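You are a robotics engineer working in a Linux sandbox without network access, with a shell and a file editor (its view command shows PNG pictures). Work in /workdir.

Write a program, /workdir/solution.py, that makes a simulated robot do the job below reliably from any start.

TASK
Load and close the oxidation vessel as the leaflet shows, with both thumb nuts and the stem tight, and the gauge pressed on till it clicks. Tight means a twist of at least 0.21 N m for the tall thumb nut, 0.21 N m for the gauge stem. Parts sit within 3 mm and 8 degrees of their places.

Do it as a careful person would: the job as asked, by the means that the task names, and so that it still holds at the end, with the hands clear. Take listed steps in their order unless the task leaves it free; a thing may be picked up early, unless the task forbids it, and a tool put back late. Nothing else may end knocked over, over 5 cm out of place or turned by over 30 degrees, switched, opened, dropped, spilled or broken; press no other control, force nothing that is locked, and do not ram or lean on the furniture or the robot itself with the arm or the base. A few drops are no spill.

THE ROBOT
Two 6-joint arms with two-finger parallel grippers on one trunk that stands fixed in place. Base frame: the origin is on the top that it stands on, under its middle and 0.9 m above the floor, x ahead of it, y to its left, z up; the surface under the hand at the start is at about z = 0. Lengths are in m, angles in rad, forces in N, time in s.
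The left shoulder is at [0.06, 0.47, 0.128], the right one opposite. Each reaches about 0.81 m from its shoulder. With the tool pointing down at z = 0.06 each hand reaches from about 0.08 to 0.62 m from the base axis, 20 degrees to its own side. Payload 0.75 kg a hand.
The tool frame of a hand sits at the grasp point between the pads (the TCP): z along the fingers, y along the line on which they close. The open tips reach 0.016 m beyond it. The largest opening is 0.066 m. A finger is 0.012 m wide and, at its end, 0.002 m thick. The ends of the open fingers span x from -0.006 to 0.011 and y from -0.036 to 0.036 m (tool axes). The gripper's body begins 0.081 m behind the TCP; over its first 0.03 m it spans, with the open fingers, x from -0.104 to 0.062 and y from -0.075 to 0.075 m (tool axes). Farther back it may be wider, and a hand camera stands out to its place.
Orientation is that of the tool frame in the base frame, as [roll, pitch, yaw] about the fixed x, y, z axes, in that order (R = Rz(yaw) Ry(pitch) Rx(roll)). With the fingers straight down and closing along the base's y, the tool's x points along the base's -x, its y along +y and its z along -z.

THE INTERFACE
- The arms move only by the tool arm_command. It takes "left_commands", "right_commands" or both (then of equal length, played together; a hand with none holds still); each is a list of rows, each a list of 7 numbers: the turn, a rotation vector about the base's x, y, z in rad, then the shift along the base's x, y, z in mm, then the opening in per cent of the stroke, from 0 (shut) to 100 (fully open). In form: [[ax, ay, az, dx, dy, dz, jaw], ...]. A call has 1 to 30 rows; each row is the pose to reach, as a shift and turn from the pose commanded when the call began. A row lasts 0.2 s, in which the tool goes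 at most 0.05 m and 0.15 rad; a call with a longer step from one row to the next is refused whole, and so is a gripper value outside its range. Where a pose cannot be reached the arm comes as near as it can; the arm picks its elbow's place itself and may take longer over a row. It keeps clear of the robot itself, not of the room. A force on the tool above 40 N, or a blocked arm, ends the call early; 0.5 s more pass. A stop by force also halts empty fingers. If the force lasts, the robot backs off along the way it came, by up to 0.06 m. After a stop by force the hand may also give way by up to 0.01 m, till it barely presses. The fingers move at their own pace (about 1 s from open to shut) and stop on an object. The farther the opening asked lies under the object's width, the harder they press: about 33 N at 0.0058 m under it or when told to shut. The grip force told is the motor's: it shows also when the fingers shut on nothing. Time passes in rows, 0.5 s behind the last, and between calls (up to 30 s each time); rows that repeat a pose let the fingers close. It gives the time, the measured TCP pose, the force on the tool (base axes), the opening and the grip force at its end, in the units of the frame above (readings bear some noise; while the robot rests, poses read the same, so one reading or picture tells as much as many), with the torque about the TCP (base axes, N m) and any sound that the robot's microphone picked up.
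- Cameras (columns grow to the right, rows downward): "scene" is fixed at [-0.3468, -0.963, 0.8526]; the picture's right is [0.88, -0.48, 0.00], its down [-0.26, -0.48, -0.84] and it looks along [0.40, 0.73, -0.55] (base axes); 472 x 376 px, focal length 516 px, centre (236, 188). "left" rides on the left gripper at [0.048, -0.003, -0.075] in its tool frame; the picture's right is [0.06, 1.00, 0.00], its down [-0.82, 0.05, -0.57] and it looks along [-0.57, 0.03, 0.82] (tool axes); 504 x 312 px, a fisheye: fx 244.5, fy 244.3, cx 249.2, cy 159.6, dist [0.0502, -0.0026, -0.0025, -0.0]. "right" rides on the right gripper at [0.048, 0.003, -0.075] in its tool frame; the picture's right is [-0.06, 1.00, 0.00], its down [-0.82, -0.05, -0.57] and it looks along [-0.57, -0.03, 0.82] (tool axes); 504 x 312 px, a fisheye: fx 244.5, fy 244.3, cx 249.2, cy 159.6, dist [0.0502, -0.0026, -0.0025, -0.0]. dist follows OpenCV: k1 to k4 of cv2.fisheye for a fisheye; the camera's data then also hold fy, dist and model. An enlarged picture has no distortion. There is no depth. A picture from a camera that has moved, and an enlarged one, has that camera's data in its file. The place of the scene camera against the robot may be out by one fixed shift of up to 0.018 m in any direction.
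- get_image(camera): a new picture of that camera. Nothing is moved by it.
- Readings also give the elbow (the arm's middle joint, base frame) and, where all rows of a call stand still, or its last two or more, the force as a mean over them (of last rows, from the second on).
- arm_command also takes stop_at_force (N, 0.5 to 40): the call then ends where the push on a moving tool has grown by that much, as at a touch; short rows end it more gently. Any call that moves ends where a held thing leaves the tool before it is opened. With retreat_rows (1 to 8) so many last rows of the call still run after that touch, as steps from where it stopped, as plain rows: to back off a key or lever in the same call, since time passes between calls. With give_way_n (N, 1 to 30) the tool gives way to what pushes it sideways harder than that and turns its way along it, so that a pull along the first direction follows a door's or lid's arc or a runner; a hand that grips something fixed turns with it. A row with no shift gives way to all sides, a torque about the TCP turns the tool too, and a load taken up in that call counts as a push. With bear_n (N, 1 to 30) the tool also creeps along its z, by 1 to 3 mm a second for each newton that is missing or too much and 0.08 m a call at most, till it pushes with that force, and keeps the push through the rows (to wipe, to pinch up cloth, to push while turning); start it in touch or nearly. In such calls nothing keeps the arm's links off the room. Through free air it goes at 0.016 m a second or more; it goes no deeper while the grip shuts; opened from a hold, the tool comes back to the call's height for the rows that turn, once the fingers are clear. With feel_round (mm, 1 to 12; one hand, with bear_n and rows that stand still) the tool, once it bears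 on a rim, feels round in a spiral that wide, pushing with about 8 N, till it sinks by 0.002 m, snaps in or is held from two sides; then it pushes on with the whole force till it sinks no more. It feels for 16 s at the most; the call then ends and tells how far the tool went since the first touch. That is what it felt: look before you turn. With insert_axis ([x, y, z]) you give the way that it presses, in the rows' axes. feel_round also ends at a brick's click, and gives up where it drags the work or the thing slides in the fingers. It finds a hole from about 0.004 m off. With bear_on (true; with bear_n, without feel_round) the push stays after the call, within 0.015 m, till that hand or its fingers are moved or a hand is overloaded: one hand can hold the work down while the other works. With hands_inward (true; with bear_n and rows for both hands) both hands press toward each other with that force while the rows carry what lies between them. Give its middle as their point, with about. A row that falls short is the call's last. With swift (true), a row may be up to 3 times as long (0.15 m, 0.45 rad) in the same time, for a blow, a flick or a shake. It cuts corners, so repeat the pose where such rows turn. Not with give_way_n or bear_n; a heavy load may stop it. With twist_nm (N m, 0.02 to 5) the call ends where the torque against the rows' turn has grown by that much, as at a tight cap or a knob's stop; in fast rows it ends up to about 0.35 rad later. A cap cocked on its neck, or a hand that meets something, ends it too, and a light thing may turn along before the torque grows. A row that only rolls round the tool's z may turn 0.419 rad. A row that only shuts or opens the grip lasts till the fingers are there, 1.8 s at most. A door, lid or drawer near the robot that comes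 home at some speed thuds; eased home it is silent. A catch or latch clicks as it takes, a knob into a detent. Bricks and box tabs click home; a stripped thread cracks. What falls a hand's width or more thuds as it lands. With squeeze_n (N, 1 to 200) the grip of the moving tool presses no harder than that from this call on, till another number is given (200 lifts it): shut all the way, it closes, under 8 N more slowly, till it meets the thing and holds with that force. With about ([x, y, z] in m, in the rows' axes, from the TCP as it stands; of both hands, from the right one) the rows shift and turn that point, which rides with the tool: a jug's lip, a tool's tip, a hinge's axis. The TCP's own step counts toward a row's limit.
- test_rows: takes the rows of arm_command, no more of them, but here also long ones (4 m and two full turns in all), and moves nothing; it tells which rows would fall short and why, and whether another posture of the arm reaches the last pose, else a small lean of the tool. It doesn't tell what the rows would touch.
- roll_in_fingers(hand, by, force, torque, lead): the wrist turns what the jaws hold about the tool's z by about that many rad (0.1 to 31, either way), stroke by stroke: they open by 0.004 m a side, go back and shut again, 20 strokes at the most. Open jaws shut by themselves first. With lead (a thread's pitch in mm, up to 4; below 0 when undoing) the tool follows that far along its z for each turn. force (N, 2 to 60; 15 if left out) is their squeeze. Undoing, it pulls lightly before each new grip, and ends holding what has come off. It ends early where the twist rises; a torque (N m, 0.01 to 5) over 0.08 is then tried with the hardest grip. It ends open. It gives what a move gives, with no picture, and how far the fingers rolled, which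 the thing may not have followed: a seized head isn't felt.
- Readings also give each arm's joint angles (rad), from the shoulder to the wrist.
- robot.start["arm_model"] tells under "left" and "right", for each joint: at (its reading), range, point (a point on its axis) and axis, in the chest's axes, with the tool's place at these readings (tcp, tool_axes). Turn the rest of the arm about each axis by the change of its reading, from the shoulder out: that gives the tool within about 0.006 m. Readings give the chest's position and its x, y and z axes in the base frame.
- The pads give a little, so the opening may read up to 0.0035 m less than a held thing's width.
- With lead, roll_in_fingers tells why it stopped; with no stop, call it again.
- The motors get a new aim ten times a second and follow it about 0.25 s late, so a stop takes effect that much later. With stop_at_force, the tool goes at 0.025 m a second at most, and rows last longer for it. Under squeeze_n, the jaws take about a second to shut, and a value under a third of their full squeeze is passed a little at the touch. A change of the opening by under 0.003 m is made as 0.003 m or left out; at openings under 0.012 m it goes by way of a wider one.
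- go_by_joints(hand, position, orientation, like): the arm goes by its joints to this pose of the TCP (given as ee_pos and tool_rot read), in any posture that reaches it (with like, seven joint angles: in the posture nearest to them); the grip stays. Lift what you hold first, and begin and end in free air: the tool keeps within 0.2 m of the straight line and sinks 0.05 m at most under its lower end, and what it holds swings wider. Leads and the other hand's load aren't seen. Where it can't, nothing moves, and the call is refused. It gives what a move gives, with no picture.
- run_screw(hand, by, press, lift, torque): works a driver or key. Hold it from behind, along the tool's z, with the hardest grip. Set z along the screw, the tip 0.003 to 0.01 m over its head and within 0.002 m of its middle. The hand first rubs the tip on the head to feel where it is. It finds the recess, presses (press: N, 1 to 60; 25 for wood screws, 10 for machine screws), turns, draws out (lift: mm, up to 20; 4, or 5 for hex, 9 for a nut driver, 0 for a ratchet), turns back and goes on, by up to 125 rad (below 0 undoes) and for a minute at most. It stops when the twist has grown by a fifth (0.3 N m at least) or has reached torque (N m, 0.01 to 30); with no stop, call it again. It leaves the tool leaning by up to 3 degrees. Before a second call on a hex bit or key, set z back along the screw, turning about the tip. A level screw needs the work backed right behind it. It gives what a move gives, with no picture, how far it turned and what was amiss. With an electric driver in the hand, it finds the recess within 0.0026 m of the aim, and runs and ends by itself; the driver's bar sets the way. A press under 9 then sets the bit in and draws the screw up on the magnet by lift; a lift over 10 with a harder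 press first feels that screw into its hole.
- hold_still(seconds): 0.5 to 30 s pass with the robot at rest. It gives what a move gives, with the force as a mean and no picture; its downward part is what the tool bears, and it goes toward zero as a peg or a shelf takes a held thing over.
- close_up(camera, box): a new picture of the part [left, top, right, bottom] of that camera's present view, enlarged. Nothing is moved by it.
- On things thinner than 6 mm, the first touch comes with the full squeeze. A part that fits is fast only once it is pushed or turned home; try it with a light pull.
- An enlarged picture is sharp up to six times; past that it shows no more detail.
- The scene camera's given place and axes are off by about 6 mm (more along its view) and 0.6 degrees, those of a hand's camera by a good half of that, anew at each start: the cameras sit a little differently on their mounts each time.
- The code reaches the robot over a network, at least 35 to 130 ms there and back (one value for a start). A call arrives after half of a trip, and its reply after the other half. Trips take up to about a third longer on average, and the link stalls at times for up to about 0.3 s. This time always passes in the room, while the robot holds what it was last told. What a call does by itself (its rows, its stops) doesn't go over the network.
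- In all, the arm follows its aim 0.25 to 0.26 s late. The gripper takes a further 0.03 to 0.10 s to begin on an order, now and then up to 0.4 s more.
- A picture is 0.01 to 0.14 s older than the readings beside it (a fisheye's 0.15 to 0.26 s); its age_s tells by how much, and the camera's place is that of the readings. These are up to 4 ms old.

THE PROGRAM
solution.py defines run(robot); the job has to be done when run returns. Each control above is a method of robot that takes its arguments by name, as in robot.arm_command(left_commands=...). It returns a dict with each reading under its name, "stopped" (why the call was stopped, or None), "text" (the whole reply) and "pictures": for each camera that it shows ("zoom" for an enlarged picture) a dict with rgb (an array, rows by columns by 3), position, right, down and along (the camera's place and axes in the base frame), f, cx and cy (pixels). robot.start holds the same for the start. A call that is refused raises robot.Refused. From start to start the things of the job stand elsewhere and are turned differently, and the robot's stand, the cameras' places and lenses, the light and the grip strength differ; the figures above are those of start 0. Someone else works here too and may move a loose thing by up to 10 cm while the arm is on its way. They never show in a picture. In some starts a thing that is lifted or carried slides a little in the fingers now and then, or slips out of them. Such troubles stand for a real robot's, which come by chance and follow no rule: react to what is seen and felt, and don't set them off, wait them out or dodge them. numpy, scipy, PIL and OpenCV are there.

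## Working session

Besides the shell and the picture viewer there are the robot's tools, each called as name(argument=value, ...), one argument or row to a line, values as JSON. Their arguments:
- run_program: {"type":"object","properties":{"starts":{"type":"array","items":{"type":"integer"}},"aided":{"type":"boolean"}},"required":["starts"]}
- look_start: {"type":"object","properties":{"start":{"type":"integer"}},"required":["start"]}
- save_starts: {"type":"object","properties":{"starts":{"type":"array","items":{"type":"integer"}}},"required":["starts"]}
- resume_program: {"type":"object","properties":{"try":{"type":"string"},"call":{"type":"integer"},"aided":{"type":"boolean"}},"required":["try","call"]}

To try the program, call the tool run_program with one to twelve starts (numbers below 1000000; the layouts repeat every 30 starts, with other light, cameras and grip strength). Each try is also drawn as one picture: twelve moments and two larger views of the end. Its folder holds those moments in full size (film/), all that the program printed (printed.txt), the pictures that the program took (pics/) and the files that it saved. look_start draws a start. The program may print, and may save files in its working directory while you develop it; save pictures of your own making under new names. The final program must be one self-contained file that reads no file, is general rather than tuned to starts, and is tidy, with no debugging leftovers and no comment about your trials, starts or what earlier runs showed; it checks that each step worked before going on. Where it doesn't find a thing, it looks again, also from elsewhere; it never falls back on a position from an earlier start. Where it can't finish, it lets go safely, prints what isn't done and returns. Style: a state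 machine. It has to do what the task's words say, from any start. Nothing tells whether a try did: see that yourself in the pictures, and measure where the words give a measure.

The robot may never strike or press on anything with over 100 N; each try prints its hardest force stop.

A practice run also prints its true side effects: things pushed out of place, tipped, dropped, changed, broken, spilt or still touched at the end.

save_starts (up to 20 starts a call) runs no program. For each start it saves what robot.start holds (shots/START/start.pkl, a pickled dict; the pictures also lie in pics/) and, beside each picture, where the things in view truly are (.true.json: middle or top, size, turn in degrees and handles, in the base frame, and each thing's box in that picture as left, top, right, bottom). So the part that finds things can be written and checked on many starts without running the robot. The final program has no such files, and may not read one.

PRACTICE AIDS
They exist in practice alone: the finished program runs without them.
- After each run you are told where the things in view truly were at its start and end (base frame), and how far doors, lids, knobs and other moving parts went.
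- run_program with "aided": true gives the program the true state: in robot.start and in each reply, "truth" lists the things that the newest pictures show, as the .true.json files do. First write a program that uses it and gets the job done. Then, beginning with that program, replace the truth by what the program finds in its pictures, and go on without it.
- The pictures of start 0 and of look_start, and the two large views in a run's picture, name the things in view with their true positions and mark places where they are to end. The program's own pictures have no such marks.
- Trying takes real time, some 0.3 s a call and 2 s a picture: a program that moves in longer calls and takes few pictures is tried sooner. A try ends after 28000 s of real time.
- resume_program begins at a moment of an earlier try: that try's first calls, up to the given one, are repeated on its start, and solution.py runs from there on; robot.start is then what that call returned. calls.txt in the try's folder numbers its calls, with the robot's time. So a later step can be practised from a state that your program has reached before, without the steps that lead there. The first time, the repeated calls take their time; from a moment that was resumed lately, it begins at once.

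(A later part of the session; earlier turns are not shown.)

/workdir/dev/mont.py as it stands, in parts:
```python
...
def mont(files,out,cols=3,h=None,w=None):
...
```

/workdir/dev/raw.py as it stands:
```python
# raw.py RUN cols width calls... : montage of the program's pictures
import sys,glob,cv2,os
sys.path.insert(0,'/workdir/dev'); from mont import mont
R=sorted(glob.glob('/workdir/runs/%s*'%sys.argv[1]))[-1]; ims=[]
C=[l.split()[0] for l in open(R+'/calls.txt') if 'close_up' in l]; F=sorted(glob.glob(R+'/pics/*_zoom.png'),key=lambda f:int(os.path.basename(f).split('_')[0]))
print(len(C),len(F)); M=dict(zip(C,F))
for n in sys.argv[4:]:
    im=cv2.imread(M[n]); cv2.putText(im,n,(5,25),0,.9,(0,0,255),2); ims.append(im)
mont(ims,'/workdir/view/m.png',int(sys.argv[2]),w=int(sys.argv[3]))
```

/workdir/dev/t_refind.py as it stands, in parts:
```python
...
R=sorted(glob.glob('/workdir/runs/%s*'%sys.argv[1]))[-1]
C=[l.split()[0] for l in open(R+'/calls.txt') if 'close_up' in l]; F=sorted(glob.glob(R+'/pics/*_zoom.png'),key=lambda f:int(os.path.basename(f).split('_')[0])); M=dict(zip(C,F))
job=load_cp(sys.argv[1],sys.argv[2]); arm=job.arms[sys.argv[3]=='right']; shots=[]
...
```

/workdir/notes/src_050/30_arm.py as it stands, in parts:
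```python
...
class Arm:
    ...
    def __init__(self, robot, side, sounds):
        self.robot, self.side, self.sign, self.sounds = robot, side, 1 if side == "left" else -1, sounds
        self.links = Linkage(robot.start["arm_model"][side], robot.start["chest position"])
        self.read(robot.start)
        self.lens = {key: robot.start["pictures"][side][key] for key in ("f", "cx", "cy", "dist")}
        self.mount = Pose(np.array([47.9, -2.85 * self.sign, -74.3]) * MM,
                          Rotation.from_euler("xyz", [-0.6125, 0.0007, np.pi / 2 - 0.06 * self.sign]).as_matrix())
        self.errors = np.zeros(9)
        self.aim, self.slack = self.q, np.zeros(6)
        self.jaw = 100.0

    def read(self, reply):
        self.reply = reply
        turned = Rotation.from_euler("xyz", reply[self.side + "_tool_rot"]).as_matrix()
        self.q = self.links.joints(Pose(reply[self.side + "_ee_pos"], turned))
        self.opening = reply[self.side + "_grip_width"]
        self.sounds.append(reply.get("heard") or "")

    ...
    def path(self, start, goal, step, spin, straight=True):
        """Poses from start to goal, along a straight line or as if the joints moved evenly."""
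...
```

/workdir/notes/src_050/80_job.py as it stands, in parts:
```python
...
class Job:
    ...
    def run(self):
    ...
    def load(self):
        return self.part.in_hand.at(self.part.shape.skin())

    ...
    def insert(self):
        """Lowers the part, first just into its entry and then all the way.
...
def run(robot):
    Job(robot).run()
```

View /workdir/runs/050_start163/film.png

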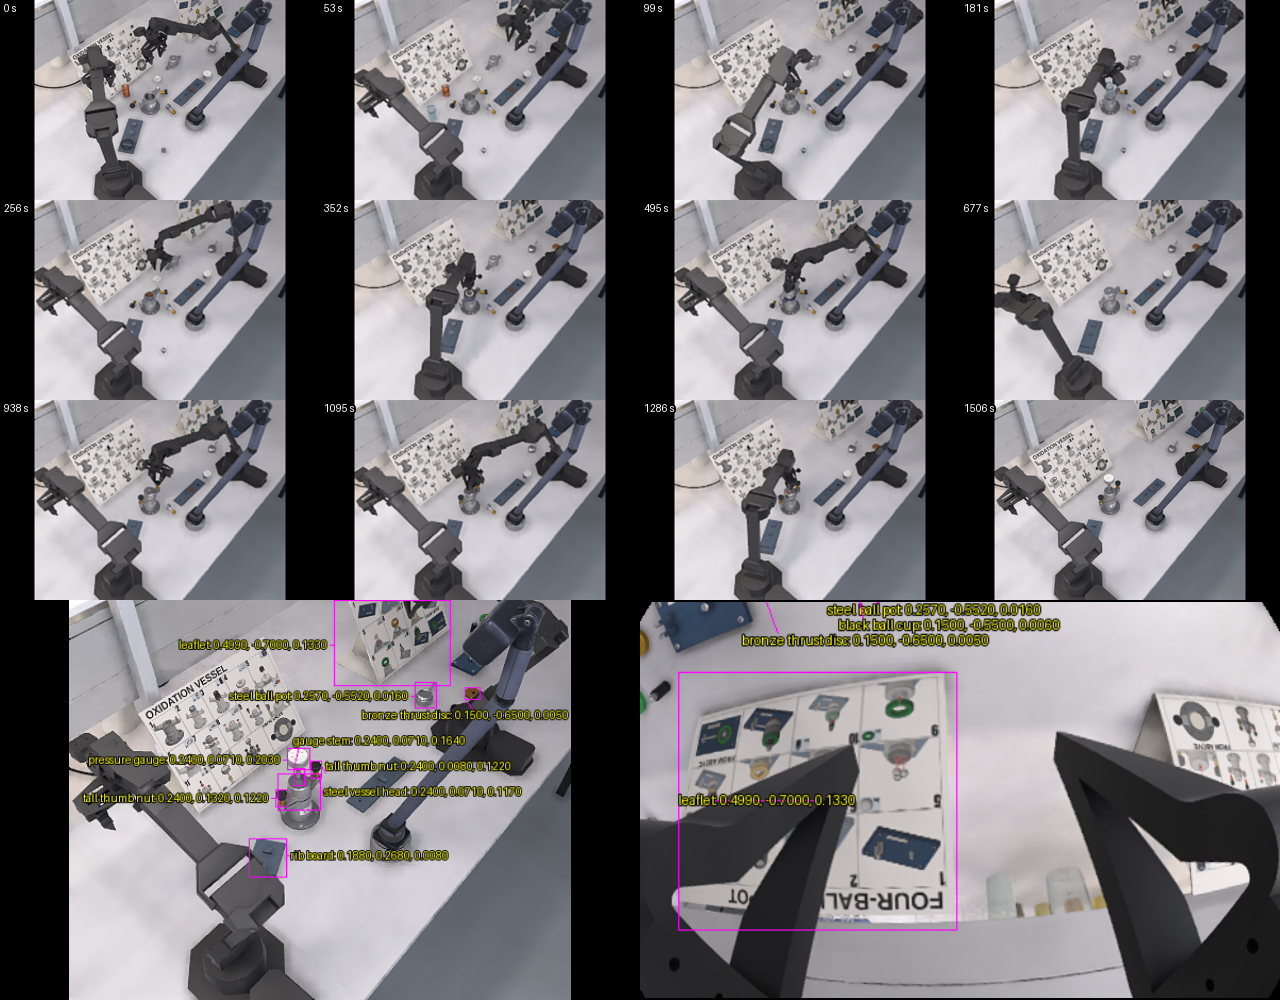

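```bash
cd /workdir && export OMP_NUM_THREADS=1 OPENBLAS_NUM_THREADS=1; cat > dev/rng.py <<'EOF'
# rng.py RUN cols width from to [step]: montage of the close-ups in a range of calls
import sys,subprocess,glob
R=sorted(glob.glob('/workdir/runs/%s*'%sys.argv[1]))[-1]
C=[l.split()[0] for l in open(R+'/calls.txt') if 'close_up' in l and int(sys.argv[4])<=int(l.split()[0])<=int(sys.argv[5])][::int(sys.argv[6]) if len(sys.argv)>6 else 1]
subprocess.run(['python3','/workdir/dev/raw.py',*sys.argv[1:4],*C])
EOF
python3 dev/rng.py 050_start163 8 230 195 320
```

```text
233 233
```

View /workdir/view/m.png

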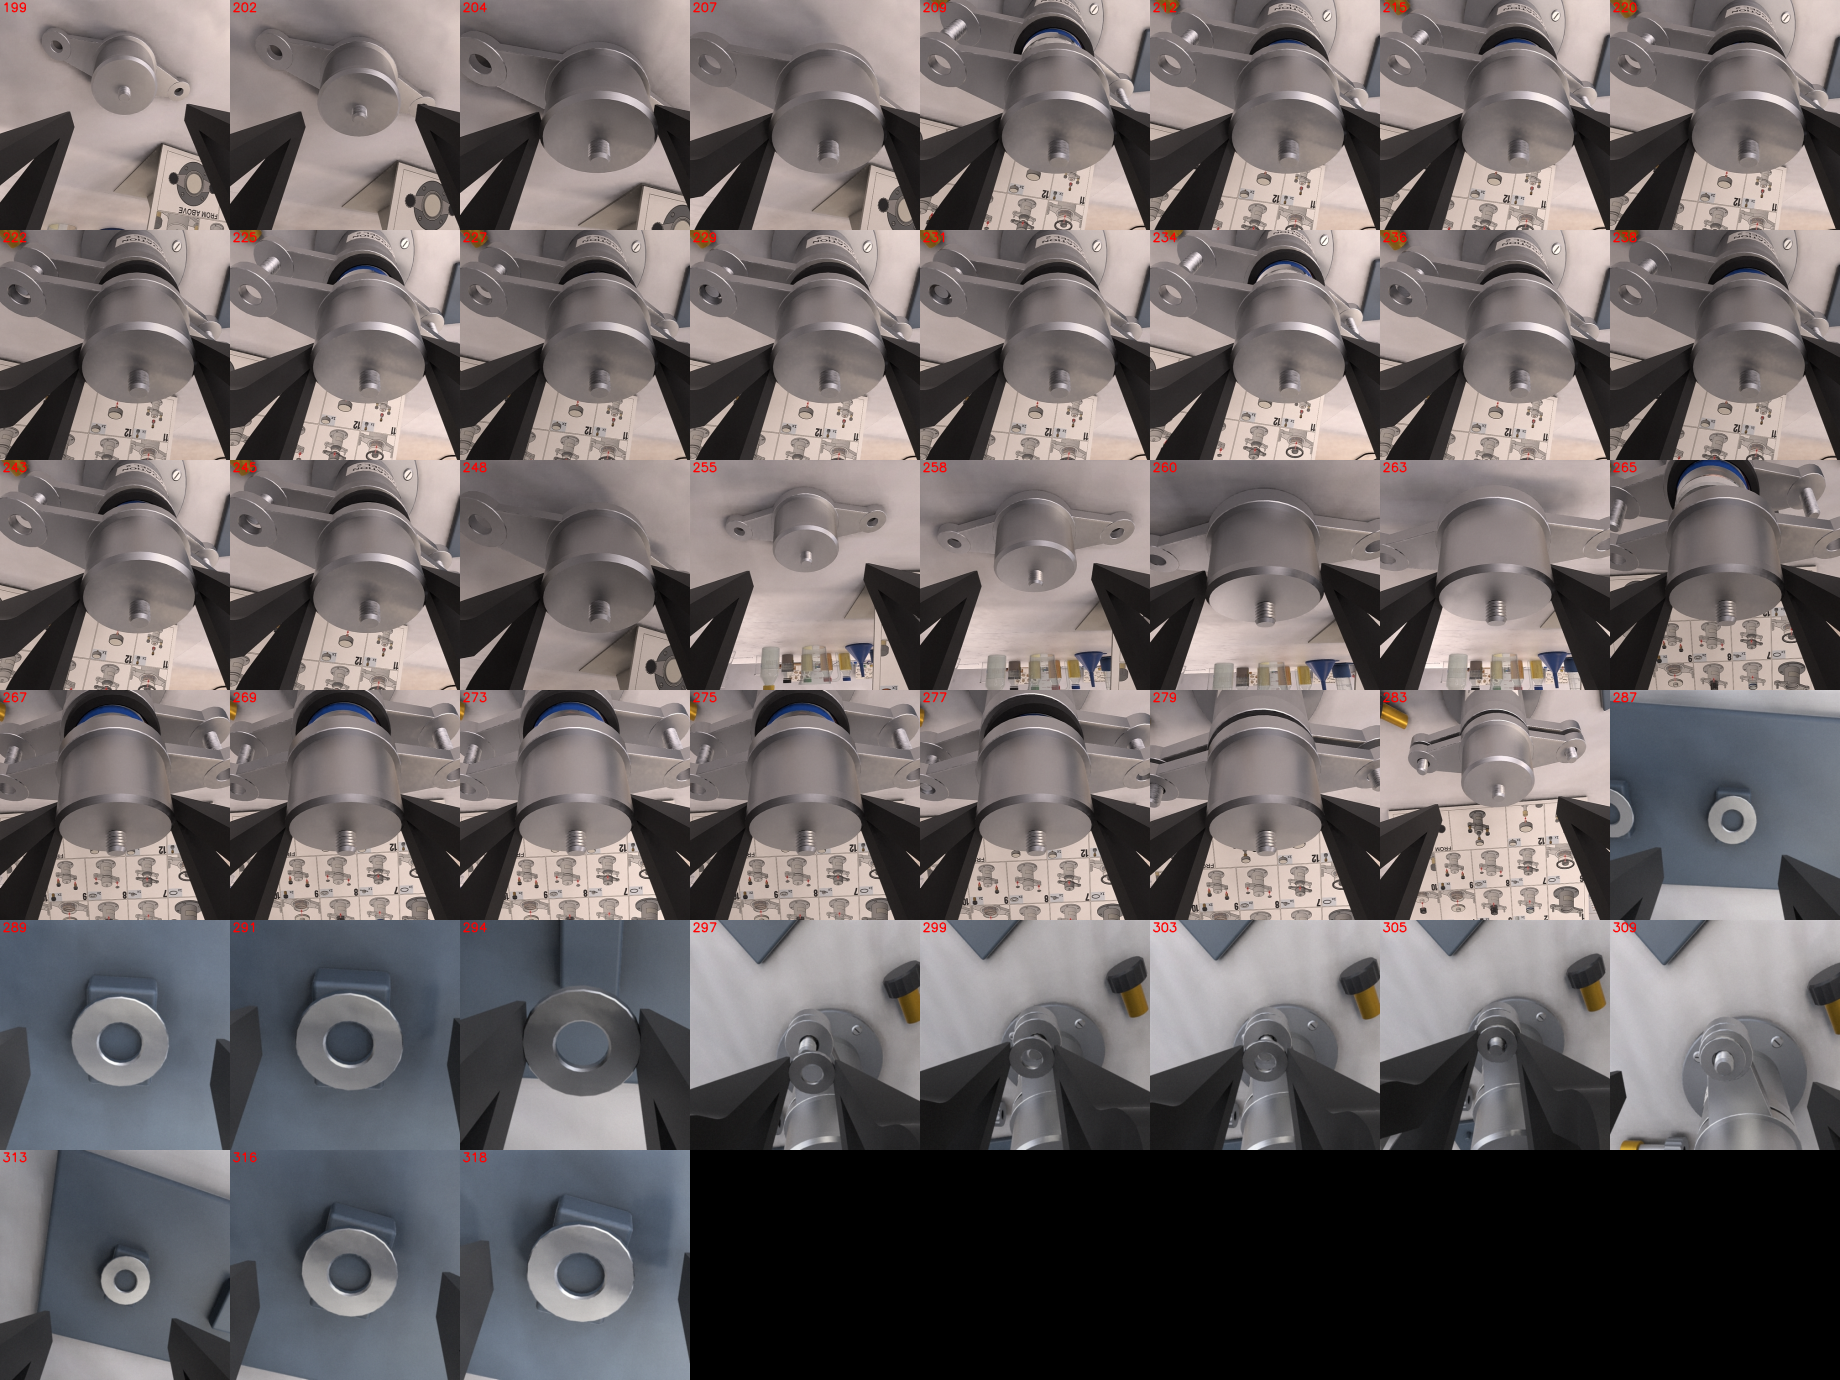

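```bash
cd /workdir && export OMP_NUM_THREADS=1 OPENBLAS_NUM_THREADS=1; cat > dev/atv.py <<'EOF'
# index of the close-ups of a run: call, time, where the view's axis meets z=0.11 and how far that is from the vessel
import sys,glob,os,json,numpy as np,cv2
sys.path.insert(0,'/workdir/dev'); from mont import mont
def index(run):
    R=sorted(glob.glob('/workdir/runs/%s*'%run))[-1]
    C=[l.split() for l in open(R+'/calls.txt') if 'close_up' in l]; F=sorted(glob.glob(R+'/pics/*_zoom.png'),key=lambda f:int(os.path.basename(f).split('_')[0]))
    out=[]
    for c,f in zip(C,F):
        j=json.load(open(f[:-3]+'json')); p=np.array(j['position']); n=cv2.imread(f).shape
        d=np.array(j['along'])+np.array(j['right'])*(n[1]/2-j['cx'])/j['f']+np.array(j['down'])*(n[0]/2-j['cy'])/j['f']
        out.append(dict(call=int(c[0]),t=float(c[1]),f=f,p=p,d=d/np.linalg.norm(d)))
    return out
def visits(run,v):
    """runs of consecutive close-ups aimed at the vessel; each ends with a check"""
    I=index(run); groups=[]; on=False
    for e in I:
        x=e['p']+e['d']*(0.12-e['p'][2])/e['d'][2]; near=np.linalg.norm(x[:2]-v)<0.09 and e['p'][2]>0.17
        if near and on: groups[-1].append(e)
        elif near: groups.append([e])
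        on=near
    return groups
def show(entries,cols,w):
    ims=[]
    for tag,e in entries:
        im=cv2.imread(e['f']); cv2.putText(im,'%s %d'%(tag,e['call']),(5,40),0,1.4,(0,0,255),3); ims.append(im)
    mont(ims,'/workdir/view/m.png',cols,w=w)
EOF
python3 - <<'EOF'
exec(open('/workdir/dev/atv.py').read())
V={159:(.19,.02),160:(.34,-.03),161:(.34,-.03),163:(.24,.07),164:(.34,-.03)}
E=[]
for s,v in V.items():
    G=[g for g in visits('050_start%d'%s,np.array(v)) if g[-1]['call']>70 and len(g)>2]
    print(s,[(g[0]['call'],g[-1]['call']) for g in G])
    E+=[(s,g[-1]) for g in G[:6]]
show(E,6,300)
EOF
```

```text
159 [(69, 81), (94, 105), (117, 125), (139, 163), (176, 184), (197, 209), (223, 235), (249, 264), (301, 343), (376, 495), (511, 519), (552, 626), (641, 646), (651, 678)]
160 [(68, 84), (103, 122), (136, 145), (166, 181), (194, 212), (230, 240), (253, 267), (352, 357), (451, 503), (561, 684), (705, 717), (773, 884), (896, 938), (972, 985)]
161 [(68, 80), (99, 109), (127, 142), (157, 171), (185, 223), (238, 252), (265, 276), (292, 302), (336, 384), (425, 564), (580, 595), (645, 716), (746, 763)]
163 [(67, 84), (98, 112), (125, 133), (146, 154), (167, 194), (209, 245), (265, 277), (297, 309), (324, 332), (366, 411), (444, 565), (579, 589), (679, 754), (774, 797)]
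164 [(92, 106), (119, 130), (146, 154), (168, 178), (193, 207), (220, 225), (247, 258), (289, 332), (368, 499), (513, 521), (573, 646), (659, 682)]
```

View /workdir/view/m.png

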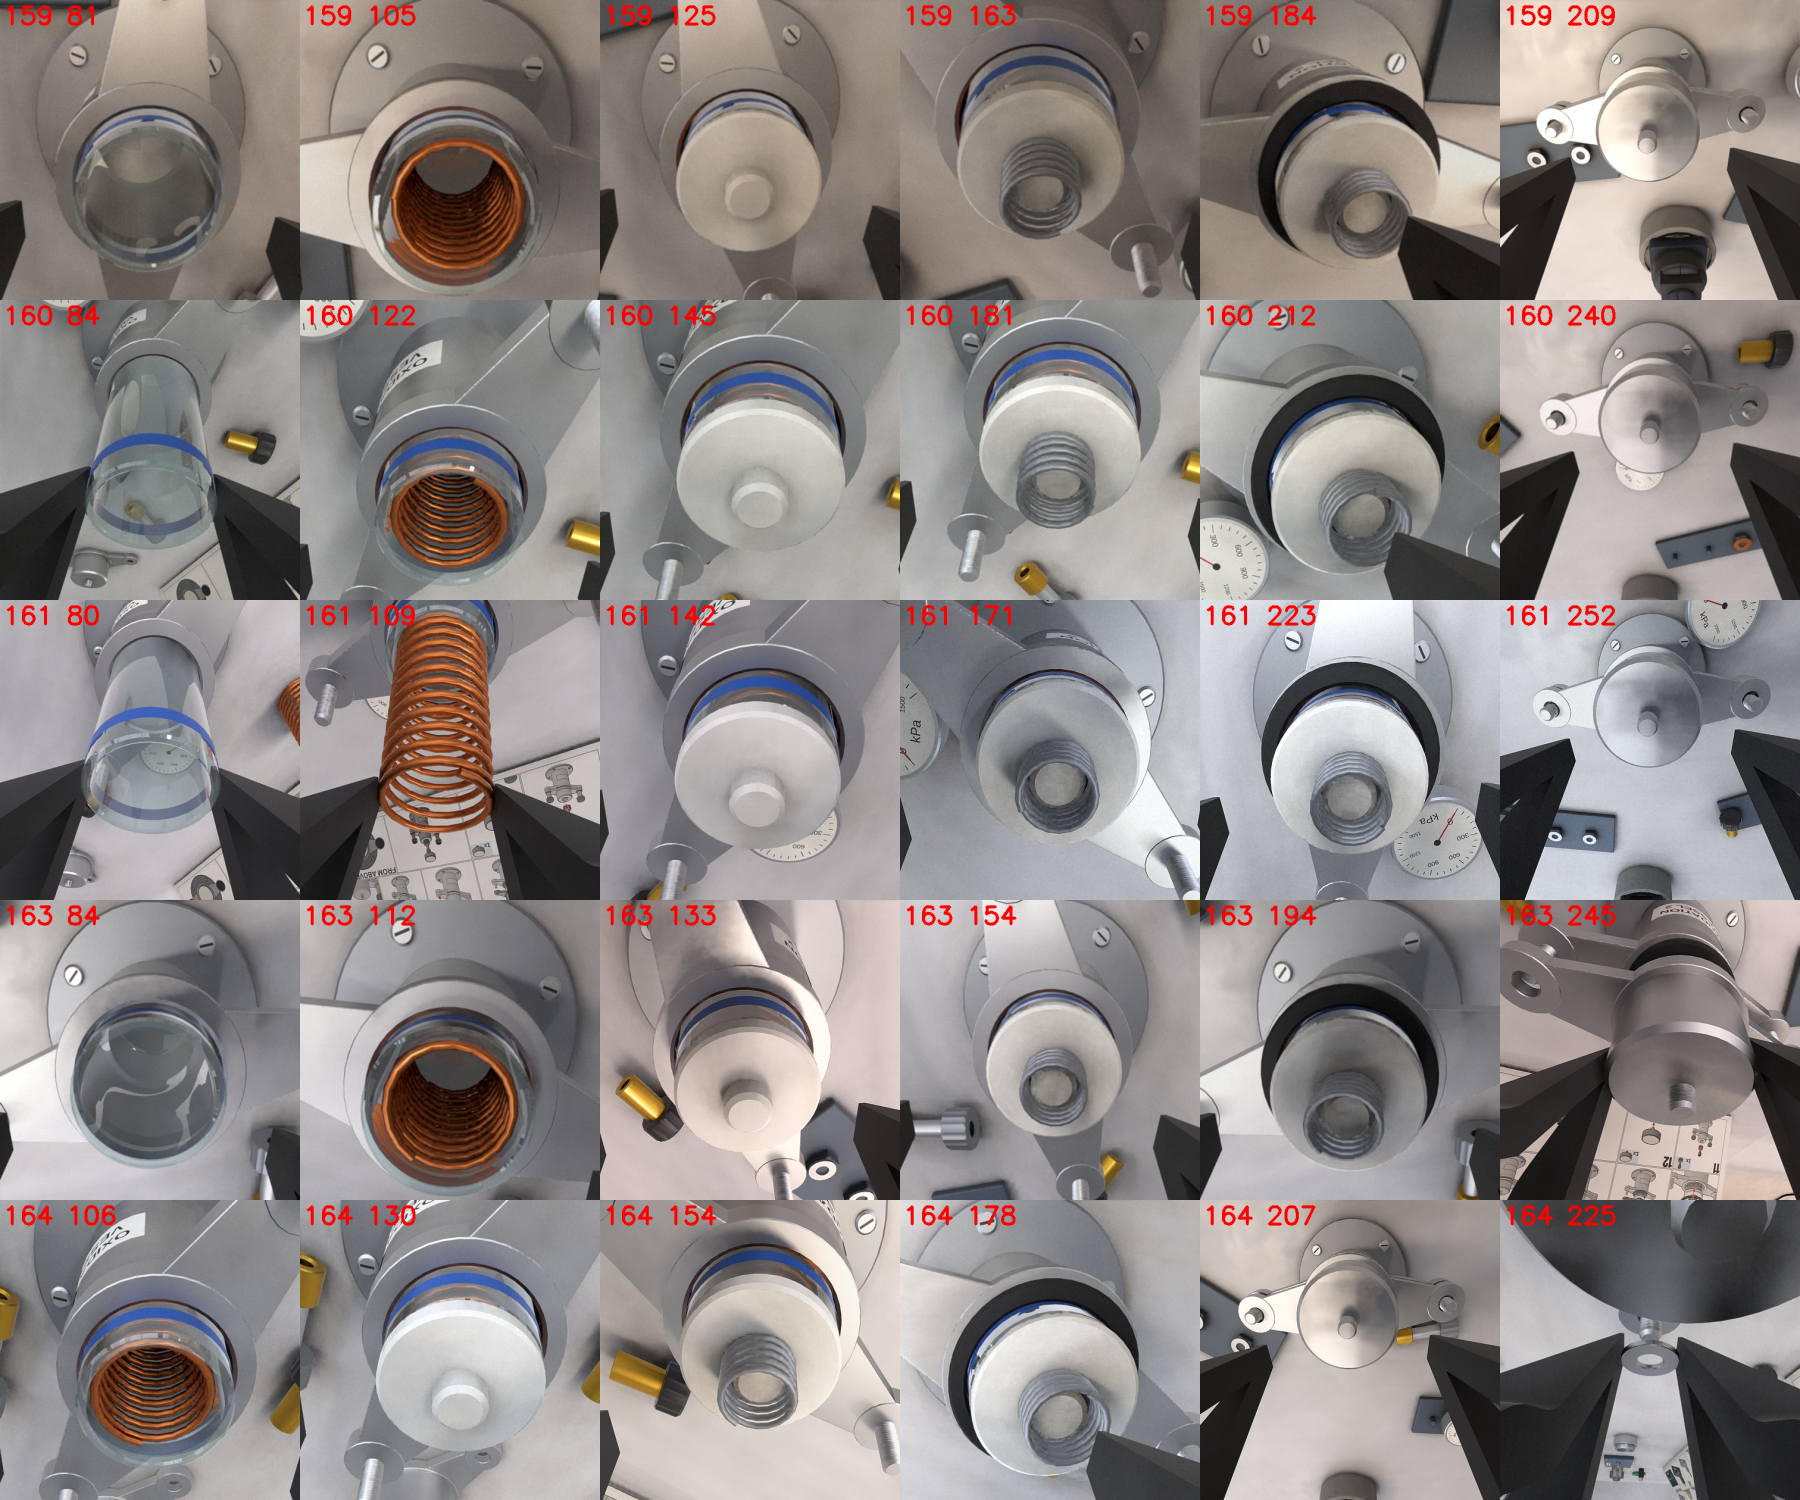

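```bash
cd /workdir && export OMP_NUM_THREADS=1 OPENBLAS_NUM_THREADS=1; python3 dev/rng.py 050_start160 8 230 268 400
```

```text
277 277
```

View /workdir/view/m.png

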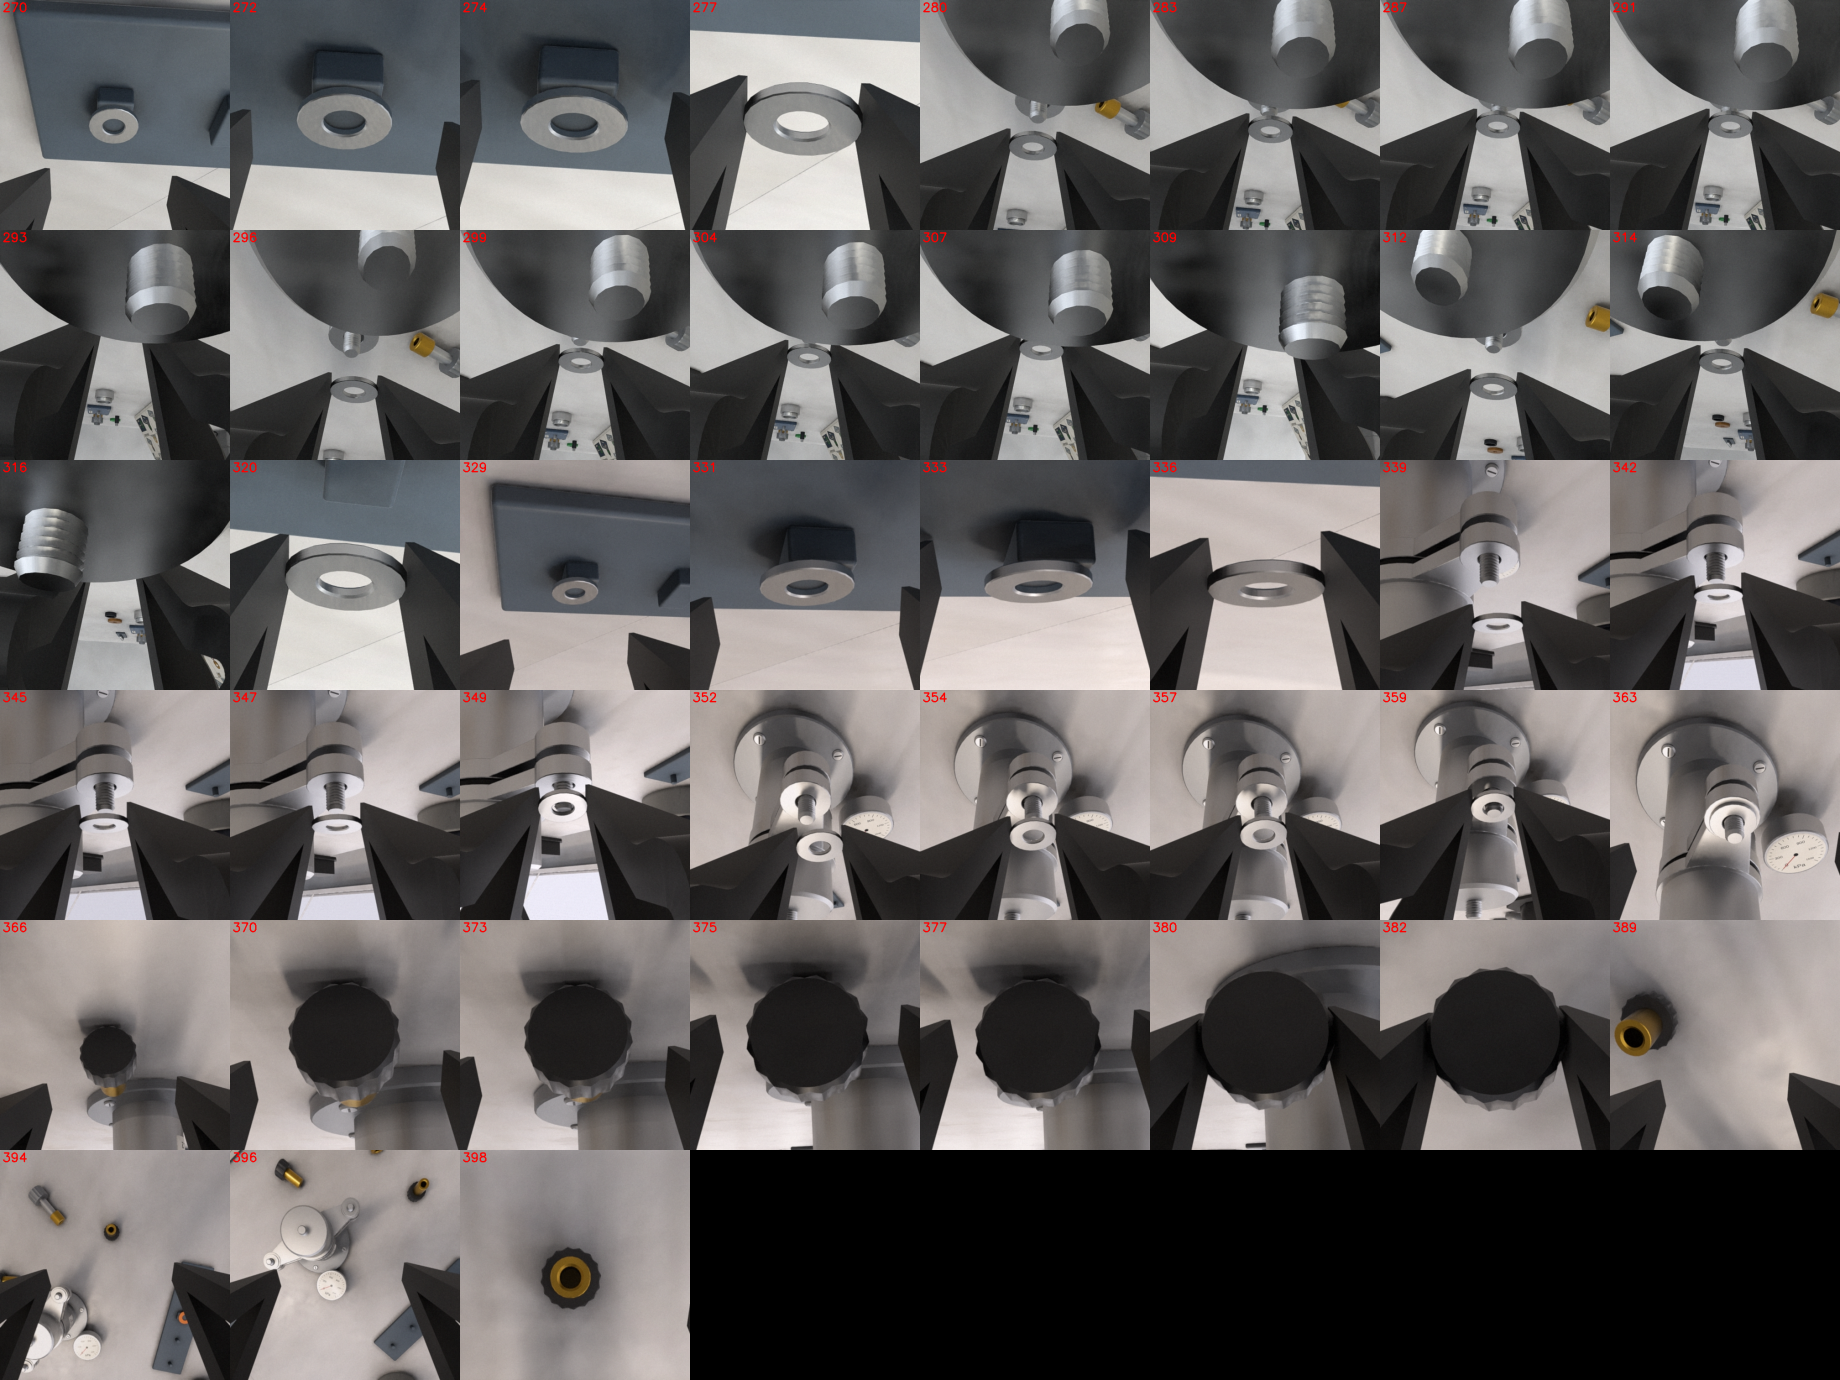

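```bash
cd /workdir && cmp solution.py notes/final_050.py && echo "same as tried build" && wc solution.py && python3 -m py_compile solution.py && echo compiles; grep -n -i -E "open\(|truth|pickle|imwrite|np\.save|np\.load|debug|TODO|start ?[0-9]|run ?[0-9]{2}|trial" solution.py | head -20; echo ---; grep -n "print(" solution.py | head -20; echo ---; ls; ls -d */*050* 2>/dev/null | head -14
```

```text
same as tried build
  1977  12775 101579 solution.py
compiles
---
1536:                print("%s: %s" % (self.state.__name__, trouble))
1973:        print("Not done: " + ", ".join(undone) if undone else "The vessel is loaded and closed.")
---
__pycache__
cal
dev
exp
notes
pics
runs
shots
solution.py
src
start0
view
notes/final_050.py
notes/src_050
runs/050_start154
runs/050_start155
runs/050_start156
runs/050_start157
runs/050_start158
runs/050_start159
runs/050_start160
runs/050_start161
runs/050_start162
runs/050_start163
runs/050_start164
runs/050_start165
```

```bash
cd /workdir && grep -n -i -E "twist|tight" solution.py | head -70
```

```text
669:    def twist(self):
886:    The first grip is the one to seat it with. ends: a grip along its axis, for when it lies in a tight place.
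1486:        """The best way to get the fingers to the part on its seat, to tighten or to press it."""
1514:TIGHT = 0.21
1515:TWIST_DOUBT = 0.08
1680:        """Picks the next step of the leaflet. Both nuts are run down first, and then tightened by turns."""
1768:        return {"ring": self.unhook, "gauge": self.press}.get(part.name, self.tighten) if part.seated else self.lift
1857:            self.stroke(2 * np.pi * (part.turns_left - 0.1), 12, 0.4, twist_nm=0.15)
1862:    def tighten(self):
1863:        """Turns on in small steps with the hardest grip, till three of the last few have met a high twist.
1873:                raise Trouble("the %s does not come tight" % part.name)
1875:            highs.append(arm.twist > TIGHT + TWIST_DOUBT)
```

```bash
cd /workdir && sed -n 660,678p solution.py; sed -n 1845,1900p solution.py; sed -n 1955,1977p solution.py; ls runs/050_start154; head -c 1500 runs/050_start154/calls.txt; echo; for d in runs/050_start*; do echo "== $d: $(tail -1 $d/printed.txt)"; done
```

```text
    def spin(self, angle, step=0.4, **options):
        """Rolls the wrist; gives how far it has turned."""
        start, axis = self.q[5], self.links.pose(self.order(self.aim)).axis
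        rows = [[*(axis * part).tolist(), 0, 0, 0, self.jaw] for part in np.linspace(0, angle, 2 + int(abs(angle) / step))]
        self.read(self.robot.arm_command(**{self.side + "_commands": rows[1:]}, **options))
        self.aim, self.slack[5] = np.r_[self.aim[:5], self.q[5]], np.sign(angle)
        return self.q[5] - start

    @property
    def twist(self):
        """The torque with which the fingers turn a thing, the wrist's own friction included."""
        return -self.pose.axis @ self.reply[self.side + "_moment"]

    def bear(self, force, rows):
        """Presses straight down with a force."""
        self.send([self.aim] * (1 + rows), bear_n=force, insert_axis=[0, 0, -1])
        self.aim = self.q

    def open_to(self, width, **options):
                if above < height + 0.003 or above > (before + height) / 2:
                    break
            if above > height + (4.5 if not kind.flat else 3 if self.held.lean < 0.1 else 2) * MM:
                self.lead = np.clip(self.lead + miss * [1, 1, 0] / 3, -MM, MM)
                raise Trouble("the %s does not go in" % part.name)
        return self.screw if kind.thread else self.release

    def screw(self):
        """Runs a nut or the stem down its thread with a light grip, till it is nearly home."""
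        part = self.part
        part.in_hand, part.pose, part.seated = None, part.seat(), True
        while part.turns_left > 0.15:
            self.stroke(2 * np.pi * (part.turns_left - 0.1), 12, 0.4, twist_nm=0.15)
            if self.arm.reply["stopped"]:
                break
        return self.release

    def tighten(self):
        """Turns on in small steps with the hardest grip, till three of the last few have met a high twist.

        One is enough where the fingers begin to roll off the part.
        """
        arm, part, highs, places = self.arm, self.part, [], []
        arm.open_to(0, squeeze_n=200)
        grip, rolling = arm.opening, False
        while sum(highs[-7:]) < (1 if rolling else 3):
            if part.turns_left < -3:
                part.seated, part.pose, part.turns_left = False, part.seat(height=part.kind.thread), 0
                raise Trouble("the %s does not come tight" % part.name)
            self.stroke(max(0.15, 2 * np.pi * (part.turns_left - 0.15)), 200, 0.08)
            highs.append(arm.twist > TIGHT + TWIST_DOUBT)
            places = places[-2:] + [arm.pose.p[:2]]
            rolling = arm.opening < grip - 1.5 * MM or np.linalg.norm(places[-1] - places[0]) > 3 * MM
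        part.turns_left *= part.turns_left > 0.8
        part.passes_left -= 1
        return self.release

    def unhook(self):
        """Sweeps the high side of a ring that hangs on the cover outward and down, and follows it to the rim."""
        arm, part, hold = self.arm, self.part, self.move.hold
        for height in (part.kind.drop, part.kind.drop - 3 * MM, 0):
            place = self.scene.as_seen(part.seat(height=height)).at(hold.centre)
            arm.push(place - arm.pose.at(hold.local(hold.centre)), 0.012 if height else 0.03)
        return self.press

    def press(self):
        """Presses with the finger tips: the seal ring down onto the rim, the gauge till it clicks."""
        arm, part = self.arm, self.part
        for force in part.kind.forces:
            if not (part.name == "gauge" and self.clicked):
                arm.bear(force, 12)
        arm.back_off(0.007, UP)
        arm.open_to(0.066)
        arm.back_off(0.033, UP)
        part.passes_left = 0
        return self.check
        arm.open_to(0.066)
        over_seat = np.linalg.norm((arm.pose.at(TIP) - part.seat().p)[:2]) < 0.04
        return self.check if over_seat and (part.seated or not part.pose) else self.choose

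    def give_up(self):
        """Lowers what the hand still holds till it rests, and lets go."""
        if self.part and self.part.in_hand and self.holding():
            self.arm.push(-self.arm.pose.at(self.load)[:, 2].min() * UP, stop_at_force=10)
            self.let_go(self.held)
        return self.clear_hands

    def clear_hands(self):
        for arm in self.arms:
            self.scene.park(arm)
        return self.report

    def report(self):
        undone = [part.name for part in self.scene.parts if not part.seated or part.passes_left]
        print("Not done: " + ", ".join(undone) if undone else "The vessel is loaded and closed.")


def run(robot):
    Job(robot).run()
calls.txt
film
film.png
pics
printed.txt
solution.py
1 4.1 s arm_command
2 6.8 s arm_command
3 6.9 s close_up
4 9.1 s arm_command
5 9.2 s close_up
6 12.8 s arm_command
7 12.8 s close_up
8 14.8 s arm_command
9 14.9 s close_up
10 16.8 s arm_command
11 16.9 s close_up
12 19.0 s arm_command
13 19.1 s close_up
14 23.3 s arm_command
15 27.0 s arm_command
16 27.1 s close_up
17 29.0 s arm_command
18 29.0 s close_up
19 31.0 s arm_command
20 31.1 s close_up
21 33.4 s arm_command
22 33.5 s close_up
23 35.6 s arm_command
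24 35.6 s close_up
25 37.5 s arm_command
26 37.6 s close_up
27 53.4 s arm_command
28 53.4 s close_up
29 59.0 s arm_command
30 59.0 s close_up
31 61.4 s arm_command
32 61.5 s close_up
33 64.9 s arm_command
34 65.0 s close_up
35 72.2 s arm_command
36 74.0 s arm_command
37 74.0 s close_up
38 77.0 s arm_command
39 77.1 s close_up
40 81.7 s arm_command
41 84.4 s arm_command
42 84.7 s close_up
43 89.6 s arm_command
44 89.7 s close_up
45 93.4 s arm_command
46 93.5 s close_up
47 100.8 s arm_command
48 102.6 s arm_command
49 102.6 s close_up
50 106.1 s arm_command
51 106.1 s close_up
52 108.8 s arm_command
53 108.9 s close_up
54 138.7 s arm_command
55 142.8 s arm_command
56 142.8 s close_up
57 146.1 s arm_command
58 148.9 s arm_command
59 151.7 s arm_command
60 151.8 s close_up
61 154.9 s arm_command
62 157.7 s arm_command
63 157.7 s close_up
64 159.2 s arm_command
65 159.3 s close_up
66 160.6 s arm_command
67 160.6 s close_up
68 162.5 s arm_command
69 163.9 s arm_command
70 163.9 s close_up
71 171.2 s arm_command
72 174.0 s arm_co
== runs/050_start154: The vessel is loaded and closed.
== runs/050_start155: The vessel is loaded and closed.
== runs/050_start156: The vessel is loaded and closed.
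== runs/050_start157: The vessel is loaded and closed.
== runs/050_start158: The vessel is loaded and closed.
== runs/050_start159: The vessel is loaded and closed.
== runs/050_start160: The vessel is loaded and closed.
== runs/050_start161: The vessel is loaded and closed.
== runs/050_start162: The vessel is loaded and closed.
== runs/050_start163: The vessel is loaded and closed.
== runs/050_start164: The vessel is loaded and closed.
== runs/050_start165: The vessel is loaded and closed.
```

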